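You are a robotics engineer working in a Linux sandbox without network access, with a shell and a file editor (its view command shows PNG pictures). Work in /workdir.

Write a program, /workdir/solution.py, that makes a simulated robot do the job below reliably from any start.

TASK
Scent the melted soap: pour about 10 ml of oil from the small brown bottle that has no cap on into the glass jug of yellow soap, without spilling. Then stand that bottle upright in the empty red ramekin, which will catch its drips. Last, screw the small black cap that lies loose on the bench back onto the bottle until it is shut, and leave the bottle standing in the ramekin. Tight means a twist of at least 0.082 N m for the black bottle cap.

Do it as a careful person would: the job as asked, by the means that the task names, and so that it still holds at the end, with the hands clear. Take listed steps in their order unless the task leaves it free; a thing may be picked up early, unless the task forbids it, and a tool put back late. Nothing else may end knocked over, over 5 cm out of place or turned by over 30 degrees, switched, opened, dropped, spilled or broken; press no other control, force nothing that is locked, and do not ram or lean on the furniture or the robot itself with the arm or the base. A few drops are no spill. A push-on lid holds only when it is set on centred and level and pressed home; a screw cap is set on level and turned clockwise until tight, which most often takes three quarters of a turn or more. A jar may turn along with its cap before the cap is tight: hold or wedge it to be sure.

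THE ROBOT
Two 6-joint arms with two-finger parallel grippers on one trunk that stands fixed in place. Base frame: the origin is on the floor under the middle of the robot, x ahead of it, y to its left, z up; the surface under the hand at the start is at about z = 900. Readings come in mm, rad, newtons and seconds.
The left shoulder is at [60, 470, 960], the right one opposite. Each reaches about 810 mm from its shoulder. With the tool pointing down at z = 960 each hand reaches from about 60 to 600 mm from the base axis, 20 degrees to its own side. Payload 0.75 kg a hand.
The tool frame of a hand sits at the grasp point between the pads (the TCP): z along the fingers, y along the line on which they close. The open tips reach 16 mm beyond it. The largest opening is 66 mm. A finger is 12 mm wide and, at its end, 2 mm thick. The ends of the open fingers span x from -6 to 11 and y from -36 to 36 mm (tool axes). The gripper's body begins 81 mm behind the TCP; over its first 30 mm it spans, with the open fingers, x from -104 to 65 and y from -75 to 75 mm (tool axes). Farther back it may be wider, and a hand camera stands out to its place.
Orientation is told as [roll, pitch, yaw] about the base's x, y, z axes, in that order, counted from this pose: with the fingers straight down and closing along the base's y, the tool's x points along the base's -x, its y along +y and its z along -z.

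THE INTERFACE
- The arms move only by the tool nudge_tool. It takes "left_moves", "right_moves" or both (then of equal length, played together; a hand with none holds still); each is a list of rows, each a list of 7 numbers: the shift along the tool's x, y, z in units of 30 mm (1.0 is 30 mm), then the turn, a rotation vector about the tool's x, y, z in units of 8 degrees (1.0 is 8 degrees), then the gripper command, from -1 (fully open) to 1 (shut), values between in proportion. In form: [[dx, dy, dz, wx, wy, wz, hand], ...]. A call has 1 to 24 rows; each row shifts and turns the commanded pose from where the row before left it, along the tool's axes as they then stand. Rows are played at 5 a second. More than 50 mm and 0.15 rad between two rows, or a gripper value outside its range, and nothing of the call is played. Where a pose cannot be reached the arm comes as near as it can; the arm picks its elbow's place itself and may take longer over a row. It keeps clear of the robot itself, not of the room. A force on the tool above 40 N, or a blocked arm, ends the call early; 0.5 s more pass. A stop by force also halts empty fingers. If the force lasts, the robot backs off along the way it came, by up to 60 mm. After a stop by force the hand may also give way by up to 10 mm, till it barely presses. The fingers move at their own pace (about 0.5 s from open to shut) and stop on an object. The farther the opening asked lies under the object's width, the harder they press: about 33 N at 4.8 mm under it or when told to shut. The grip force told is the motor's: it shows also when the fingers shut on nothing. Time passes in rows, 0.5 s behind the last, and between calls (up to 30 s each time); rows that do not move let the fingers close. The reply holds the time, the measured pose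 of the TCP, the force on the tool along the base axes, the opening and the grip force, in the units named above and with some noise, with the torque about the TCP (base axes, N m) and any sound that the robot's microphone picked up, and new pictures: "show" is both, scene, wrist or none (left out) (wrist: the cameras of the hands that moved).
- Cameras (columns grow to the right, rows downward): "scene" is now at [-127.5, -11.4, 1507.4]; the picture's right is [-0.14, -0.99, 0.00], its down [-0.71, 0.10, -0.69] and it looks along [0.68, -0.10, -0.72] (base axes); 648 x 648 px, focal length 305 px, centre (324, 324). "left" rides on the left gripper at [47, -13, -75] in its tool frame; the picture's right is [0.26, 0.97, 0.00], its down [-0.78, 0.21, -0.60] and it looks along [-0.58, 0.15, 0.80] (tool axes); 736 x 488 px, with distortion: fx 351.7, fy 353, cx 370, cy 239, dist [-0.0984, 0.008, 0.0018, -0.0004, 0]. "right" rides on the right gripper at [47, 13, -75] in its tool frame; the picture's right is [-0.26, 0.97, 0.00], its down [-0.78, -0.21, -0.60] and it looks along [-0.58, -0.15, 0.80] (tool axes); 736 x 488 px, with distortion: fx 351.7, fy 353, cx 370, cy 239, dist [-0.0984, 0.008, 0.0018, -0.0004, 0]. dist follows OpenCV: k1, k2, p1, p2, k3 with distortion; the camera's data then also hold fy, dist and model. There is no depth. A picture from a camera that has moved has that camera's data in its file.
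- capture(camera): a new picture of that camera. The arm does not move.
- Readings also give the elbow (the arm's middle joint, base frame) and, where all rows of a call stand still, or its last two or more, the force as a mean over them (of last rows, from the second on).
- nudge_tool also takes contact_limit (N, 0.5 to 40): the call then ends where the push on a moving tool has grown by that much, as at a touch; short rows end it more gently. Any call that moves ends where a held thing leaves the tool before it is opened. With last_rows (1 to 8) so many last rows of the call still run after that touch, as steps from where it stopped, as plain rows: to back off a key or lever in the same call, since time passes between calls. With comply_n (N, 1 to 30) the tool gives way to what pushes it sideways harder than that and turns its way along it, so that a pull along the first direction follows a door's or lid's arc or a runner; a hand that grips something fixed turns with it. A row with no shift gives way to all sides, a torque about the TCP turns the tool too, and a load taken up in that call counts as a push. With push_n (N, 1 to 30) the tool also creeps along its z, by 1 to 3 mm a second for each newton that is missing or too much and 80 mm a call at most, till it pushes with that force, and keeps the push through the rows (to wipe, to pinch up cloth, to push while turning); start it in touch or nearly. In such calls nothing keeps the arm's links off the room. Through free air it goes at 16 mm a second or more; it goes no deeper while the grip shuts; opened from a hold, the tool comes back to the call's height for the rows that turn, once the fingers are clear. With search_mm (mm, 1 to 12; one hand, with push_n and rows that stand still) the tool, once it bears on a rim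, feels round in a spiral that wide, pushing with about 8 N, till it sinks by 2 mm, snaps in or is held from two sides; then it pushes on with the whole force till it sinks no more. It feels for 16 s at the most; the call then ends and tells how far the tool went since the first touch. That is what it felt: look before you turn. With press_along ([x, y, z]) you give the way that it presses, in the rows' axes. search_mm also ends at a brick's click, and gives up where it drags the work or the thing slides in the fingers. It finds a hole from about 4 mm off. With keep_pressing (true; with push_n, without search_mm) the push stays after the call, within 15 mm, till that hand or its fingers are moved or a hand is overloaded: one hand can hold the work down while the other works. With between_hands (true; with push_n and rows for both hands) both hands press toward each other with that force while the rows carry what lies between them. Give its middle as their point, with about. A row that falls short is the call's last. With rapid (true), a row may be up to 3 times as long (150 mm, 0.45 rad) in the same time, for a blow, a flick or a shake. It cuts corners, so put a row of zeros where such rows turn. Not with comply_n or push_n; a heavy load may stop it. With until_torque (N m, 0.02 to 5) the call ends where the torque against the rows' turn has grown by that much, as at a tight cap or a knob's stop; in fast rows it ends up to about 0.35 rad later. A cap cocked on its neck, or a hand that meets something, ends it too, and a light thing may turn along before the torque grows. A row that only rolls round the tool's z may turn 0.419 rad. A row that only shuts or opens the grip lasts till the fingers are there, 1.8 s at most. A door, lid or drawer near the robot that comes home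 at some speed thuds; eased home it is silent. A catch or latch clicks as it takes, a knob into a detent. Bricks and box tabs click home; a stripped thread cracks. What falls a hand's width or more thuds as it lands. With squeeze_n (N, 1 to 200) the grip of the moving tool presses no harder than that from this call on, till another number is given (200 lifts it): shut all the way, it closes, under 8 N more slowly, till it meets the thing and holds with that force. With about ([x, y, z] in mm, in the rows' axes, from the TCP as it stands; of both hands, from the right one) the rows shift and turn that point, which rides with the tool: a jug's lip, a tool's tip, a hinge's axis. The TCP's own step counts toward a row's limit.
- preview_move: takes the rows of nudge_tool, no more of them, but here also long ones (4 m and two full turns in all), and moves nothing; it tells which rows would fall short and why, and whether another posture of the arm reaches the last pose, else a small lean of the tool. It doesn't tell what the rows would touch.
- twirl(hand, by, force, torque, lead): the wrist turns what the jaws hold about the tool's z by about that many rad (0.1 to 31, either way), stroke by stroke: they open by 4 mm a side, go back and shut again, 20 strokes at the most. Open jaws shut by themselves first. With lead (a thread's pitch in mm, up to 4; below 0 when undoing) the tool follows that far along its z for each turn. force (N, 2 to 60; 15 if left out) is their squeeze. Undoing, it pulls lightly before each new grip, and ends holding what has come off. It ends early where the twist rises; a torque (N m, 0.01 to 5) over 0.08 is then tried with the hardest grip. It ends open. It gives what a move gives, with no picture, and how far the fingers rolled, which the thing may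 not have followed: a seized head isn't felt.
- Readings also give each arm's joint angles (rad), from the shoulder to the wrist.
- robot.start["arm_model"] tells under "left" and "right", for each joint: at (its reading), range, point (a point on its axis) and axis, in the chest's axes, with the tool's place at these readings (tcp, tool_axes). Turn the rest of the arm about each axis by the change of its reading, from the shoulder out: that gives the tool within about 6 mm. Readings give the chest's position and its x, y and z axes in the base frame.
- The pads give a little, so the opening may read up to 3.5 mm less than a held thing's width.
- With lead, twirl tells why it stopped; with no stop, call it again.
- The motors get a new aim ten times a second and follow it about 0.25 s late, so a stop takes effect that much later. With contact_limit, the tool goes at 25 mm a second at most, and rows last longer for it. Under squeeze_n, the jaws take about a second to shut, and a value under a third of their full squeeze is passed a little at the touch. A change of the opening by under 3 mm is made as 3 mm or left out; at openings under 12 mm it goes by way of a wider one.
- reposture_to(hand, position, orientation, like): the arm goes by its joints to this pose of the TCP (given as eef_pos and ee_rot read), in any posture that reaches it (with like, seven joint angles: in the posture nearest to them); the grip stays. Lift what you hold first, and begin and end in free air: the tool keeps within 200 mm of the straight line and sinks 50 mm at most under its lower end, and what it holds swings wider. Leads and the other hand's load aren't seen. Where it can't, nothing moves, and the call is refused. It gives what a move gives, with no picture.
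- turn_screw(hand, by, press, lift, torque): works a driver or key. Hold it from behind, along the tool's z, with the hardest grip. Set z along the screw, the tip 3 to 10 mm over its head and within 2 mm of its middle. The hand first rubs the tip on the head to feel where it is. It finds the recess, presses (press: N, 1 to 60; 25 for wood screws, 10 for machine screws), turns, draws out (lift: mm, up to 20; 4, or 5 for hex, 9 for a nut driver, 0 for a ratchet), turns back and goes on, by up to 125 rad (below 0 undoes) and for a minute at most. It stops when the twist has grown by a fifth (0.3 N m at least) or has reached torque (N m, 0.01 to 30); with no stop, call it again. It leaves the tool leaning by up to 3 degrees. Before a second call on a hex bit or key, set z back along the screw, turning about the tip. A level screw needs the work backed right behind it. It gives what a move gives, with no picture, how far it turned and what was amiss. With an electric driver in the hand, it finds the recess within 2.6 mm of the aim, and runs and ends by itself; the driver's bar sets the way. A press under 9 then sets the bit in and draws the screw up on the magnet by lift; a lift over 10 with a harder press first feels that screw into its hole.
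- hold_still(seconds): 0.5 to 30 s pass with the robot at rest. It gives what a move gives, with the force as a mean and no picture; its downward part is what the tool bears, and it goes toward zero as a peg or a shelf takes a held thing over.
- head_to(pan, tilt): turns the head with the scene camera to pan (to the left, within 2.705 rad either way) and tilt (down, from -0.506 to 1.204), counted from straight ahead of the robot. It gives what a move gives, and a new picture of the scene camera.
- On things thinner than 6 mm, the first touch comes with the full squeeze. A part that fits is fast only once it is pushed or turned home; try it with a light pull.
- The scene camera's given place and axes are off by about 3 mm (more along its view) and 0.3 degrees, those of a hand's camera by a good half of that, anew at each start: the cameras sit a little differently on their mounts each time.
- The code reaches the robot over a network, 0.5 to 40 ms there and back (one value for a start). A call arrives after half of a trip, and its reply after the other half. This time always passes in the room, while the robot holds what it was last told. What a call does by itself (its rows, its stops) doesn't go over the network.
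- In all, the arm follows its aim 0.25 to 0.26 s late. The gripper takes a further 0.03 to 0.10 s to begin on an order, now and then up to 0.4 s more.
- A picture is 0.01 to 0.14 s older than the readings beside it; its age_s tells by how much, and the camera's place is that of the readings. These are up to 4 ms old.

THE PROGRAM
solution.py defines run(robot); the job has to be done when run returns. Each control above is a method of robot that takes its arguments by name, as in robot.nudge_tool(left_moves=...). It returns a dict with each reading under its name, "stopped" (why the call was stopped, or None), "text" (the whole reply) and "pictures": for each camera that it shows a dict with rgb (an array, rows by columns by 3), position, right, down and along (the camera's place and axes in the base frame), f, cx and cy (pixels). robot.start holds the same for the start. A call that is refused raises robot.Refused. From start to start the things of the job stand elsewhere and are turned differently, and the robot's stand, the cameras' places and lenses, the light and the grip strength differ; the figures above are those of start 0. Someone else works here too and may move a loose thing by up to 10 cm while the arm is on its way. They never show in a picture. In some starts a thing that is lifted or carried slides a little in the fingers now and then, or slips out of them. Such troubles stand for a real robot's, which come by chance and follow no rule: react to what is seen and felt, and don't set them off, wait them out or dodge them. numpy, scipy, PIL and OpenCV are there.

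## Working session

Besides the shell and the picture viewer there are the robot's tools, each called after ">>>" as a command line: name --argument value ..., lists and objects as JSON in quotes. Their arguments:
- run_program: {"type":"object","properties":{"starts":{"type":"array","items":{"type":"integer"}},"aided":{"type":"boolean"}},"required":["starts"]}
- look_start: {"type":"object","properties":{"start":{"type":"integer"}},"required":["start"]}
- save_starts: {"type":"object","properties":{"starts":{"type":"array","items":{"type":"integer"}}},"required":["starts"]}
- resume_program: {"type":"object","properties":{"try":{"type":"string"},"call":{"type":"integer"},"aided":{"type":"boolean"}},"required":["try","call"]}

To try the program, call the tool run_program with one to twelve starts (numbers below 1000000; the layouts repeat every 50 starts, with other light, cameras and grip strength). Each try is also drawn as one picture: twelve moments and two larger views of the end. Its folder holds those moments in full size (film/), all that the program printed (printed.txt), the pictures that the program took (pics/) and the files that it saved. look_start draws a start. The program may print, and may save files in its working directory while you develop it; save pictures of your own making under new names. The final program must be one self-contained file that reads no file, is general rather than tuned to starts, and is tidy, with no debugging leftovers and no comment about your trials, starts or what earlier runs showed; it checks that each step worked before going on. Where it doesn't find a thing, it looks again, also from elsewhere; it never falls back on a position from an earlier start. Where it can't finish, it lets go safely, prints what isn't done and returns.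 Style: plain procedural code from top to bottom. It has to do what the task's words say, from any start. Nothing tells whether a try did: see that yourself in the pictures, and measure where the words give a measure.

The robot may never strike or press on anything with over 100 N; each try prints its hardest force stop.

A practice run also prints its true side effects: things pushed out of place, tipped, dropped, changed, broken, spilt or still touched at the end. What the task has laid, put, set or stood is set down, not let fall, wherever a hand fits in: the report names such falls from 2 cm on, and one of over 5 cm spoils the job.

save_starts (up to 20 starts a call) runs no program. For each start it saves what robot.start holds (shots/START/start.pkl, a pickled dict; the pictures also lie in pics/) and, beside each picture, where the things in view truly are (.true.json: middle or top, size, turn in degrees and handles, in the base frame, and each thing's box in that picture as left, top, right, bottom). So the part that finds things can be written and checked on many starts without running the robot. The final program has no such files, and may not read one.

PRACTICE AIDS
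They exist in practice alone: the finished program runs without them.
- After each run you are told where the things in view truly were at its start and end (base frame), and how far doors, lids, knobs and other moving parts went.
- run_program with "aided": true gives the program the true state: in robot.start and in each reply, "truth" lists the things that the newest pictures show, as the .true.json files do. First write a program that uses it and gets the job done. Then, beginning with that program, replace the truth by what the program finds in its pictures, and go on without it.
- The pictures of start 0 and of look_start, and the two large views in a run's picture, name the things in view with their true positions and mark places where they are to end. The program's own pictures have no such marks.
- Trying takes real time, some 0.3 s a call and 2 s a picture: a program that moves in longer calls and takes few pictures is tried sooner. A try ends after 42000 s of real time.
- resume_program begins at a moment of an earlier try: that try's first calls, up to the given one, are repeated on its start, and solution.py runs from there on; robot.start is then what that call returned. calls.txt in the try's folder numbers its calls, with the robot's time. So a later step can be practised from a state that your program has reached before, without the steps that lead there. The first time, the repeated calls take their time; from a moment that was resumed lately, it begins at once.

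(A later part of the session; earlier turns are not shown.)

>>> run_program --starts '[184,185,186,187,188,189,190,191,192,193]'

```text
start 184: the program ran to its end; ended at 367 s after 354 calls; force stops 0; side effects: none; picture: runs/094_start184/film.png
truly, at the start (base frame, mm): lemongrass oil bottle middle [364.0, 2.0, 939.0], turned 6.0 degrees; glass measuring jug middle [636.0, -48.0, 954.0], turned 108.0 degrees; ramekin middle [413.0, 271.0, 923.0], turned 158.0 degrees; kitchen scale tare button middle [530.0, 348.0, 919.0], slid to -0.0 (shut 0.0, open 2.0); microwave time dial middle [612.0, 642.0, 1046.0], turned to 0.0 degrees (shut 0.0, open 330.0); soap mould middle [580.0, -431.0, 914.0], turned -89.0 degrees; kitchen scale middle [615.0, 405.0, 909.0], turned -89.0 degrees; soap mould middle [577.0, -306.0, 914.0], turned -89.0 degrees; microwave start button middle [622.0, 620.0, 946.0], slid to -0.0 (shut 0.0, open 2.0); microwave stop button middle [621.0, 664.0, 946.0], slid to -0.0 (shut 0.0, open 2.0)
truly, at the end (base frame, mm): lemongrass oil bottle middle [405.0, 285.0, 947.0], turned 33.0 degrees; glass measuring jug middle [636.0, -48.0, 954.0], turned 108.0 degrees; ramekin middle [409.0, 280.0, 923.0], turned 176.0 degrees; black bottle cap middle [405.0, 285.0, 982.0], turned 63.0 degrees; soap mould middle [580.0, -431.0, 914.0], turned -89.0 degrees; microwave time dial middle [612.0, 642.0, 1046.0], turned to 0.0 degrees (shut 0.0, open 330.0); soap mould middle [577.0, -306.0, 914.0], turned -89.0 degrees; kitchen scale middle [615.0, 405.0, 909.0], turned -89.0 degrees; microwave start button middle [622.0, 620.0, 946.0], slid to -0.0 (shut 0.0, open 2.0); microwave stop button middle [621.0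, 664.0, 946.0], slid to -0.0 (shut 0.0, open 2.0)
truly, parts that move: kitchen scale tare button slides from 0 (shut) to 2 (open) mm: -0 at the start, -0 to -0 on the way, -0 at the end; microwave time dial turns from 0 (shut) to 330 (open) degrees: 0 at the start, 0 to 0 on the way, 0 at the end; microwave start button slides from 0 (shut) to 2 (open) mm: -0 at the start, -0 to -0 on the way, -0 at the end; microwave stop button slides from 0 (shut) to 2 (open) mm: -0 at the start, -0 to -0 on the way, -0 at the end; spray button slides from 0 (shut) to 6 (open) mm: -0 at the start, -0 to -0 on the way, -0 at the end
Done: the soap is scented and the shut bottle stands in the ramekin.

start 185: the program ran to its end; ended at 372 s after 365 calls; force stops 0; side effects: none; picture: runs/094_start185/film.png
truly, at the start (base frame, mm): lemongrass oil bottle middle [429.0, 4.0, 939.0], turned -123.0 degrees; glass measuring jug middle [644.0, -66.0, 954.0], turned 107.0 degrees; ramekin middle [515.0, 180.0, 923.0], turned 177.0 degrees; kitchen scale tare button middle [541.0, 331.0, 919.0], slid to -0.0 (shut 0.0, open 2.0); soap mould middle [584.0, -448.0, 914.0], turned -89.0 degrees; microwave time dial middle [626.0, 624.0, 1046.0], turned to 0.0 degrees (shut 0.0, open 330.0); soap mould middle [582.0, -323.0, 914.0], turned -89.0 degrees; kitchen scale middle [626.0, 387.0, 909.0], turned -89.0 degrees; microwave start button middle [635.0, 602.0, 946.0], slid to -0.0 (shut 0.0, open 2.0); microwave stop button middle [634.0, 646.0, 946.0], slid to -0.0 (shut 0.0, open 2.0); black bottle cap middle [525.0, -179.0, 908.0], turned -89.0 degrees
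truly, at the end (base frame, mm): lemongrass oil bottle middle [519.0, 188.0, 947.0], turned -105.0 degrees; glass measuring jug middle [644.0, -66.0, 954.0], turned 107.0 degrees; ramekin middle [515.0, 179.0, 923.0], turned -179.0 degrees; soap mould middle [584.0, -448.0, 914.0], turned -89.0 degrees; microwave time dial middle [626.0, 624.0, 1046.0], turned to 0.0 degrees (shut 0.0, open 330.0); black bottle cap middle [519.0, 188.0, 982.0], turned 75.0 degrees; soap mould middle [582.0, -323.0, 914.0], turned -89.0 degrees; kitchen scale middle [626.0, 387.0, 909.0], turned -89.0 degrees; microwave start button middle [635.0, 602.0, 946.0], slid to -0.0 (shut 0.0, open 2.0); microwave stop button middle [634.0, 646.0, 946.0], slid to -0.0 (shut 0.0, open 2.0)
truly, parts that move: kitchen scale tare button slides from 0 (shut) to 2 (open) mm: -0 at the start, -0 to -0 on the way, -0 at the end; microwave time dial turns from 0 (shut) to 330 (open) degrees: 0 at the start, 0 to 0 on the way, 0 at the end; microwave start button slides from 0 (shut) to 2 (open) mm: -0 at the start, -0 to -0 on the way, -0 at the end; microwave stop button slides from 0 (shut) to 2 (open) mm: -0 at the start, -0 to -0 on the way, -0 at the end; spray button slides from 0 (shut) to 6 (open) mm: -0 at the start, -0 to -0 on the way, -0 at the end
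Done: the soap is scented and the shut bottle stands in the ramekin.

start 186: the program ran to its end; ended at 360 s after 342 calls; force stops 0; side effects: none; picture: runs/094_start186/film.png
truly, at the start (base frame, mm): lemongrass oil bottle middle [479.0, 29.0, 939.0], turned -72.0 degrees; glass measuring jug middle [629.0, -98.0, 954.0], turned 105.0 degrees; ramekin middle [355.0, 134.0, 923.0], turned -136.0 degrees; soap mould middle [553.0, -477.0, 914.0], turned -92.0 degrees; soap mould middle [556.0, -352.0, 914.0], turned -92.0 degrees; microwave time dial middle [642.0, 593.0, 1046.0], turned to 0.0 degrees (shut 0.0, open 330.0); black bottle cap middle [506.0, -205.0, 908.0], turned -92.0 degrees; microwave start button middle [650.0, 570.0, 946.0], slid to -0.0 (shut 0.0, open 2.0); kitchen scale middle [632.0, 356.0, 909.0], turned -92.0 degrees; soap mould middle [653.0, -480.0, 914.0], turned -92.0 degrees; microwave stop button middle [652.0, 614.0, 946.0], slid to -0.0 (shut 0.0, open 2.0); soap mould middle [656.0, -355.0, 914.0], turned -92.0 degrees
truly, at the end (base frame, mm): lemongrass oil bottle middle [370.0, 140.0, 947.0], turned -48.0 degrees; glass measuring jug middle [629.0, -98.0, 954.0], turned 105.0 degrees; ramekin middle [368.0, 141.0, 923.0], turned -117.0 degrees; soap mould middle [553.0, -477.0, 914.0], turned -92.0 degrees; soap mould middle [556.0, -352.0, 914.0], turned -92.0 degrees; microwave time dial middle [642.0, 593.0, 1046.0], turned to 0.0 degrees (shut 0.0, open 330.0); black bottle cap middle [370.0, 140.0, 982.0], turned 45.0 degrees; microwave start button middle [650.0, 570.0, 946.0], slid to -0.0 (shut 0.0, open 2.0); soap mould middle [653.0, -480.0, 914.0], turned -92.0 degrees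; kitchen scale middle [632.0, 356.0, 909.0], turned -92.0 degrees; microwave stop button middle [652.0, 614.0, 946.0], slid to -0.0 (shut 0.0, open 2.0); soap mould middle [656.0, -355.0, 914.0], turned -92.0 degrees
truly, parts that move: microwave time dial turns from 0 (shut) to 330 (open) degrees: 0 at the start, 0 to 0 on the way, 0 at the end; microwave start button slides from 0 (shut) to 2 (open) mm: -0 at the start, -0 to -0 on the way, -0 at the end; microwave stop button slides from 0 (shut) to 2 (open) mm: -0 at the start, -0 to -0 on the way, -0 at the end; kitchen scale tare button slides from 0 (shut) to 2 (open) mm: -0 at the start, -0 to -0 on the way, -0 at the end; spray button slides from 0 (shut) to 6 (open) mm: -0 at the start, -0 to -0 on the way, -0 at the end
Done: the soap is scented and the shut bottle stands in the ramekin.

start 187: the program ran to its end; ended at 341 s after 316 calls; force stops 0; side effects: none; picture: runs/094_start187/film.png
truly, at the start (base frame, mm): lemongrass oil bottle middle [372.0, -44.0, 939.0], turned 62.0 degrees; glass measuring jug middle [662.0, -104.0, 954.0], turned 108.0 degrees; ramekin middle [435.0, 74.0, 923.0], turned -75.0 degrees; microwave time dial middle [636.0, 586.0, 1046.0], turned to 0.0 degrees (shut 0.0, open 330.0); soap mould middle [607.0, -487.0, 914.0], turned -89.0 degrees; soap mould middle [603.0, -362.0, 914.0], turned -89.0 degrees; microwave start button middle [646.0, 564.0, 946.0], slid to -0.0 (shut 0.0, open 2.0); microwave stop button middle [645.0, 608.0, 946.0], slid to -0.0 (shut 0.0, open 2.0); black bottle cap middle [545.0, -218.0, 908.0], turned -89.0 degrees; kitchen scale middle [640.0, 350.0, 909.0], turned -89.0 degrees
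truly, at the end (base frame, mm): lemongrass oil bottle middle [425.0, 82.0, 947.0], turned 60.0 degrees; glass measuring jug middle [662.0, -104.0, 954.0], turned 108.0 degrees; ramekin middle [432.0, 71.0, 923.0], turned -66.0 degrees; microwave time dial middle [636.0, 586.0, 1046.0], turned to 0.0 degrees (shut 0.0, open 330.0); soap mould middle [607.0, -487.0, 914.0], turned -89.0 degrees; soap mould middle [603.0, -362.0, 914.0], turned -89.0 degrees; microwave start button middle [646.0, 564.0, 946.0], slid to -0.0 (shut 0.0, open 2.0); microwave stop button middle [645.0, 608.0, 946.0], slid to -0.0 (shut 0.0, open 2.0); kitchen scale middle [640.0, 350.0, 909.0], turned -89.0 degrees; black bottle cap middle [425.0, 82.0, 982.0], turned 75.0 degrees
truly, parts that move: microwave time dial turns from 0 (shut) to 330 (open) degrees: 0 at the start, 0 to 0 on the way, 0 at the end; microwave start button slides from 0 (shut) to 2 (open) mm: -0 at the start, -0 to -0 on the way, -0 at the end; microwave stop button slides from 0 (shut) to 2 (open) mm: -0 at the start, -0 to -0 on the way, -0 at the end; kitchen scale tare button slides from 0 (shut) to 2 (open) mm: -0 at the start, -0 to -0 on the way, -0 at the end; spray button slides from 0 (shut) to 6 (open) mm: -0 at the start, -0 to -0 on the way, -0 at the end; on key of the thermometer slides from 0 (shut) to 2 (open) mm: -0 at the start, -0 to -0 on the way, -0 at the end
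Done: the soap is scented and the shut bottle stands in the ramekin.

start 188: the program ran to its end; ended at 365 s after 346 calls; force stops 0; side effects: none; picture: runs/094_start188/film.png
truly, at the start (base frame, mm): lemongrass oil bottle middle [508.0, 106.0, 939.0], turned -108.0 degrees; glass measuring jug middle [711.0, 125.0, 954.0], turned 113.0 degrees; ramekin middle [447.0, 300.0, 923.0], turned -30.0 degrees
truly, at the end (base frame, mm): lemongrass oil bottle middle [433.0, 294.0, 947.0], turned -90.0 degrees; glass measuring jug middle [711.0, 125.0, 954.0], turned 113.0 degrees; ramekin middle [440.0, 297.0, 923.0], turned -22.0 degrees; black bottle cap middle [433.0, 294.0, 982.0], turned 90.0 degrees; kitchen scale middle [646.0, 574.0, 909.0], turned -83.0 degrees
truly, parts that move: spray button slides from 0 (shut) to 6 (open) mm: -0 at the start, -0 to -0 on the way, -0 at the end; kitchen scale tare button slides from 0 (shut) to 2 (open) mm: -0 at the start, -0 to -0 on the way, -0 at the end; on key of the thermometer slides from 0 (shut) to 2 (open) mm: -0 at the start, -0 to -0 on the way, -0 at the end
Done: the soap is scented and the shut bottle stands in the ramekin.

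start 189: the program ran to its end; ended at 393 s after 379 calls; force stops 0; side effects: none; picture: runs/094_start189/film.png
truly, at the start (base frame, mm): lemongrass oil bottle middle [548.0, -255.0, 939.0], turned 4.0 degrees; glass measuring jug middle [704.0, -139.0, 954.0], turned 111.0 degrees; ramekin middle [455.0, 92.0, 923.0], turned -35.0 degrees; microwave time dial middle [640.0, 548.0, 1046.0], turned to 0.0 degrees (shut 0.0, open 330.0); microwave start button middle [650.0, 527.0, 946.0], slid to -0.0 (shut 0.0, open 2.0); microwave stop button middle [647.0, 571.0, 946.0], slid to -0.0 (shut 0.0, open 2.0)
truly, at the end (base frame, mm): lemongrass oil bottle middle [443.0, 94.0, 947.0], turned 31.0 degrees; glass measuring jug middle [704.0, -139.0, 954.0], turned 111.0 degrees; ramekin middle [445.0, 86.0, 923.0], turned -25.0 degrees; microwave time dial middle [640.0, 548.0, 1046.0], turned to 0.0 degrees (shut 0.0, open 330.0); microwave start button middle [650.0, 527.0, 946.0], slid to -0.0 (shut 0.0, open 2.0); microwave stop button middle [647.0, 571.0, 946.0], slid to -0.0 (shut 0.0, open 2.0); soap mould middle [659.0, -400.0, 914.0], turned -85.0 degrees; black bottle cap middle [443.0, 94.0, 982.0], turned 84.0 degrees; soap mould middle [669.0, -525.0, 914.0], turned -85.0 degrees
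truly, parts that move: microwave time dial turns from 0 (shut) to 330 (open) degrees: 0 at the start, 0 to 0 on the way, 0 at the end; microwave start button slides from 0 (shut) to 2 (open) mm: -0 at the start, -0 to -0 on the way, -0 at the end; microwave stop button slides from 0 (shut) to 2 (open) mm: -0 at the start, -0 to -0 on the way, -0 at the end; spray button slides from 0 (shut) to 6 (open) mm: -0 at the start, -0 to -0 on the way, -0 at the end; kitchen scale tare button slides from 0 (shut) to 2 (open) mm: -0 at the start, -0 to -0 on the way, -0 at the end; on key of the thermometer slides from 0 (shut) to 2 (open) mm: -0 at the start, -0 to -0 on the way, -0 at the end
Done: the soap is scented and the shut bottle stands in the ramekin.

start 190: the program ran to its end; ended at 345 s after 334 calls; force stops 0; side effects: none; picture: runs/094_start190/film.png
truly, at the start (base frame, mm): lemongrass oil bottle middle [373.0, 53.0, 939.0], turned 48.0 degrees; glass measuring jug middle [644.0, -60.0, 954.0], turned 108.0 degrees; ramekin middle [433.0, 168.0, 923.0], turned 117.0 degrees; microwave time dial middle [614.0, 630.0, 1046.0], turned to 0.0 degrees (shut 0.0, open 330.0); soap mould middle [591.0, -443.0, 914.0], turned -88.0 degrees; soap mould middle [587.0, -318.0, 914.0], turned -88.0 degrees; kitchen scale middle [619.0, 394.0, 909.0], turned -88.0 degrees; microwave start button middle [624.0, 608.0, 946.0], slid to -0.0 (shut 0.0, open 2.0); microwave stop button middle [622.0, 652.0, 946.0], slid to -0.0 (shut 0.0, open 2.0); black bottle cap middle [527.0, -175.0, 908.0], turned -88.0 degrees
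truly, at the end (base frame, mm): lemongrass oil bottle middle [440.0, 177.0, 947.0], turned 70.0 degrees; glass measuring jug middle [644.0, -60.0, 954.0], turned 108.0 degrees; ramekin middle [439.0, 168.0, 923.0], turned 119.0 degrees; black bottle cap middle [440.0, 177.0, 982.0], turned 116.0 degrees; microwave time dial middle [614.0, 630.0, 1046.0], turned to 0.0 degrees (shut 0.0, open 330.0); soap mould middle [591.0, -443.0, 914.0], turned -88.0 degrees; soap mould middle [587.0, -318.0, 914.0], turned -88.0 degrees; kitchen scale middle [619.0, 394.0, 909.0], turned -88.0 degrees; microwave start button middle [624.0, 608.0, 946.0], slid to -0.0 (shut 0.0, open 2.0); microwave stop button middle [622.0, 652.0, 946.0], slid to -0.0 (shut 0.0, open 2.0)
truly, parts that move: microwave time dial turns from 0 (shut) to 330 (open) degrees: 0 at the start, 0 to 0 on the way, 0 at the end; microwave start button slides from 0 (shut) to 2 (open) mm: -0 at the start, -0 to -0 on the way, -0 at the end; microwave stop button slides from 0 (shut) to 2 (open) mm: -0 at the start, -0 to -0 on the way, -0 at the end; kitchen scale tare button slides from 0 (shut) to 2 (open) mm: -0 at the start, -0 to -0 on the way, -0 at the end; spray button slides from 0 (shut) to 6 (open) mm: -0 at the start, -0 to -0 on the way, -0 at the end
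Done: the soap is scented and the shut bottle stands in the ramekin.

start 191: the program ran to its end; ended at 385 s after 363 calls; force stops 1, the hardest at 40 N; side effects: none; picture: runs/094_start191/film.png
truly, at the start (base frame, mm): lemongrass oil bottle middle [351.0, 37.0, 939.0], turned -160.0 degrees; glass measuring jug middle [638.0, -61.0, 954.0], turned 109.0 degrees; ramekin middle [396.0, 231.0, 923.0], turned 30.0 degrees; kitchen scale tare button middle [525.0, 333.0, 919.0], slid to -0.0 (shut 0.0, open 2.0); microwave time dial middle [600.0, 628.0, 1046.0], turned to 0.0 degrees (shut 0.0, open 330.0); soap mould middle [589.0, -445.0, 914.0], turned -88.0 degrees; microwave start button middle [610.0, 607.0, 946.0], slid to -0.0 (shut 0.0, open 2.0); kitchen scale middle [608.0, 392.0, 909.0], turned -88.0 degrees; soap mould middle [584.0, -320.0, 914.0], turned -88.0 degrees; microwave stop button middle [609.0, 651.0, 946.0], slid to -0.0 (shut 0.0, open 2.0); black bottle cap middle [523.0, -177.0, 908.0], turned -88.0 degrees
truly, at the end (base frame, mm): lemongrass oil bottle middle [399.0, 238.0, 947.0], turned -138.0 degrees; glass measuring jug middle [638.0, -61.0, 954.0], turned 109.0 degrees; ramekin middle [394.0, 233.0, 923.0], turned 38.0 degrees; black bottle cap middle [399.0, 238.0, 982.0], turned 118.0 degrees; microwave time dial middle [600.0, 628.0, 1046.0], turned to 0.0 degrees (shut 0.0, open 330.0); soap mould middle [589.0, -445.0, 914.0], turned -88.0 degrees; microwave start button middle [610.0, 607.0, 946.0], slid to -0.0 (shut 0.0, open 2.0); kitchen scale middle [608.0, 392.0, 909.0], turned -88.0 degrees; soap mould middle [584.0, -320.0, 914.0], turned -88.0 degrees; microwave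 stop button middle [609.0, 651.0, 946.0], slid to -0.0 (shut 0.0, open 2.0)
truly, parts that move: kitchen scale tare button slides from 0 (shut) to 2 (open) mm: -0 at the start, -0 to -0 on the way, -0 at the end; microwave time dial turns from 0 (shut) to 330 (open) degrees: 0 at the start, 0 to 0 on the way, 0 at the end; microwave start button slides from 0 (shut) to 2 (open) mm: -0 at the start, -0 to -0 on the way, -0 at the end; microwave stop button slides from 0 (shut) to 2 (open) mm: -0 at the start, -0 to -0 on the way, -0 at the end; spray button slides from 0 (shut) to 6 (open) mm: -0 at the start, -0 to -0 on the way, -0 at the end
Done: the soap is scented and the shut bottle stands in the ramekin.

start 192: the program ran to its end; ended at 372 s after 366 calls; force stops 0; side effects: none; picture: runs/094_start192/film.png
truly, at the start (base frame, mm): lemongrass oil bottle middle [434.0, 81.0, 939.0], turned -17.0 degrees; glass measuring jug middle [624.0, -50.0, 954.0], turned 106.0 degrees; ramekin middle [549.0, 144.0, 923.0], turned -96.0 degrees; kitchen scale tare button middle [532.0, 350.0, 919.0], slid to -0.0 (shut 0.0, open 2.0); soap mould middle [554.0, -430.0, 914.0], turned -91.0 degrees; microwave time dial middle [624.0, 640.0, 1046.0], turned to 0.0 degrees (shut 0.0, open 330.0); soap mould middle [556.0, -305.0, 914.0], turned -91.0 degrees; kitchen scale middle [619.0, 404.0, 909.0], turned -91.0 degrees; microwave start button middle [633.0, 618.0, 946.0], slid to -0.0 (shut 0.0, open 2.0); soap mould middle [654.0, -431.0, 914.0], turned -91.0 degrees; microwave stop button middle [633.0, 662.0, 946.0], slid to -0.0 (shut 0.0, open 2.0); black bottle cap middle [502.0, -160.0, 908.0], turned -91.0 degrees
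truly, at the end (base frame, mm): lemongrass oil bottle middle [538.0, 150.0, 947.0], turned 13.0 degrees; glass measuring jug middle [624.0, -50.0, 954.0], turned 106.0 degrees; ramekin middle [544.0, 148.0, 923.0], turned -82.0 degrees; soap mould middle [554.0, -430.0, 914.0], turned -91.0 degrees; microwave time dial middle [624.0, 640.0, 1046.0], turned to 0.0 degrees (shut 0.0, open 330.0); soap mould middle [556.0, -305.0, 914.0], turned -91.0 degrees; kitchen scale middle [619.0, 404.0, 909.0], turned -91.0 degrees; microwave start button middle [633.0, 618.0, 946.0], slid to -0.0 (shut 0.0, open 2.0); black bottle cap middle [538.0, 150.0, 982.0], turned 86.0 degrees; soap mould middle [654.0, -431.0, 914.0], turned -91.0 degrees; microwave stop button middle [633.0, 662.0, 946.0], slid to -0.0 (shut 0.0, open 2.0)
truly, parts that move: kitchen scale tare button slides from 0 (shut) to 2 (open) mm: -0 at the start, -0 to -0 on the way, -0 at the end; microwave time dial turns from 0 (shut) to 330 (open) degrees: 0 at the start, 0 to 0 on the way, 0 at the end; microwave start button slides from 0 (shut) to 2 (open) mm: -0 at the start, -0 to -0 on the way, -0 at the end; microwave stop button slides from 0 (shut) to 2 (open) mm: -0 at the start, -0 to -0 on the way, -0 at the end; spray button slides from 0 (shut) to 6 (open) mm: -0 at the start, -0 to -0 on the way, -0 at the end
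Done: the soap is scented and the shut bottle stands in the ramekin.

start 193: the program ran to its end; ended at 62 s after 42 calls; force stops 0; side effects: lemongrass oil tipped; spilled 11 ml or g; something was spilt; picture: runs/094_start193/film.png
truly, at the start (base frame, mm): lemongrass oil bottle middle [365.0, -149.0, 939.0], turned 128.0 degrees; glass measuring jug middle [667.0, -273.0, 954.0], turned 101.0 degrees; ramekin middle [606.0, -67.0, 923.0], turned 67.0 degrees; black bottle cap middle [537.0, -373.0, 908.0], turned -95.0 degrees; microwave time dial middle [724.0, 415.0, 1046.0], turned to 0.0 degrees (shut 0.0, open 330.0)
truly, at the end (base frame, mm): lemongrass oil bottle middle [383.0, -203.0, 916.0], turned -154.0 degrees; glass measuring jug middle [667.0, -273.0, 954.0], turned 101.0 degrees; ramekin middle [606.0, -67.0, 923.0], turned 67.0 degrees; black bottle cap middle [537.0, -373.0, 908.0], turned -95.0 degrees; soap mould middle [578.0, -522.0, 914.0], turned -95.0 degrees; soap mould middle [566.0, -647.0, 914.0], turned -95.0 degrees; microwave time dial middle [724.0, 415.0, 1046.0], turned to 0.0 degrees (shut 0.0, open 330.0); soap mould middle [678.0, -532.0, 914.0], turned -95.0 degrees
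truly, parts that move: microwave time dial turns from 0 (shut) to 330 (open) degrees: 0 at the start, 0 to 0 on the way, 0 at the end; kitchen scale tare button slides from 0 (shut) to 2 (open) mm: -0 at the start, -0 to -0 on the way, -0 at the end; microwave start button slides from 0 (shut) to 2 (open) mm: -0 at the start, -0 to -0 on the way, -0 at the end; microwave stop button slides from 0 (shut) to 2 (open) mm: -0 at the start, -0 to -0 on the way, -0 at the end; microwave door turns from 0 (shut) to 100 (open) degrees: 0 at the start, 0 to 0 on the way, 0 at the end
Not done: pouring the oil; standing the bottle in the ramekin; screwing the cap on; leaving the ramekin in its place with the bottle upright. Reason: the open bottle is not seen standing anywhere on the bench
```

```bash
cd /workdir; cmp solution.py runs/094_start184/solution.py && echo same; ls runs/094_start193; cat runs/094_start193/printed.txt; cat runs/094_start193/calls.txt | cut -c1-220
```

```text
same
calls.txt
film
film.png
pics
printed.txt
solution.py
Not done: pouring the oil; standing the bottle in the ramekin; screwing the cap on; leaving the ramekin in its place with the bottle upright. Reason: the open bottle is not seen standing anywhere on the bench
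1 3.8 s nudge_tool
2 3.8 s capture
3 5.8 s nudge_tool
4 9.6 s nudge_tool
5 10.9 s nudge_tool
6 10.9 s capture
7 11.8 s capture
8 13.7 s nudge_tool
9 13.7 s capture
10 15.2 s nudge_tool
11 15.2 s capture
12 16.5 s nudge_tool
13 17.8 s nudge_tool
14 18.9 s nudge_tool
15 18.9 s capture
16 20.2 s nudge_tool
17 21.6 s nudge_tool
18 21.6 s capture
19 23.1 s nudge_tool
20 25.0 s nudge_tool
21 26.0 s hold_still
22 26.9 s nudge_tool
23 29.1 s nudge_tool
24 32.8 s nudge_tool
25 32.8 s capture
26 34.4 s head_to
27 35.8 s head_to
28 37.5 s head_to
29 39.0 s head_to
30 41.8 s nudge_tool
31 41.8 s capture
32 44.0 s nudge_tool
33 47.4 s nudge_tool
34 47.4 s capture
35 49.9 s nudge_tool
36 53.0 s nudge_tool
37 53.0 s capture
38 55.1 s nudge_tool
39 58.6 s nudge_tool
40 58.6 s capture
41 61.1 s nudge_tool
42 62.4 s hold_still
```

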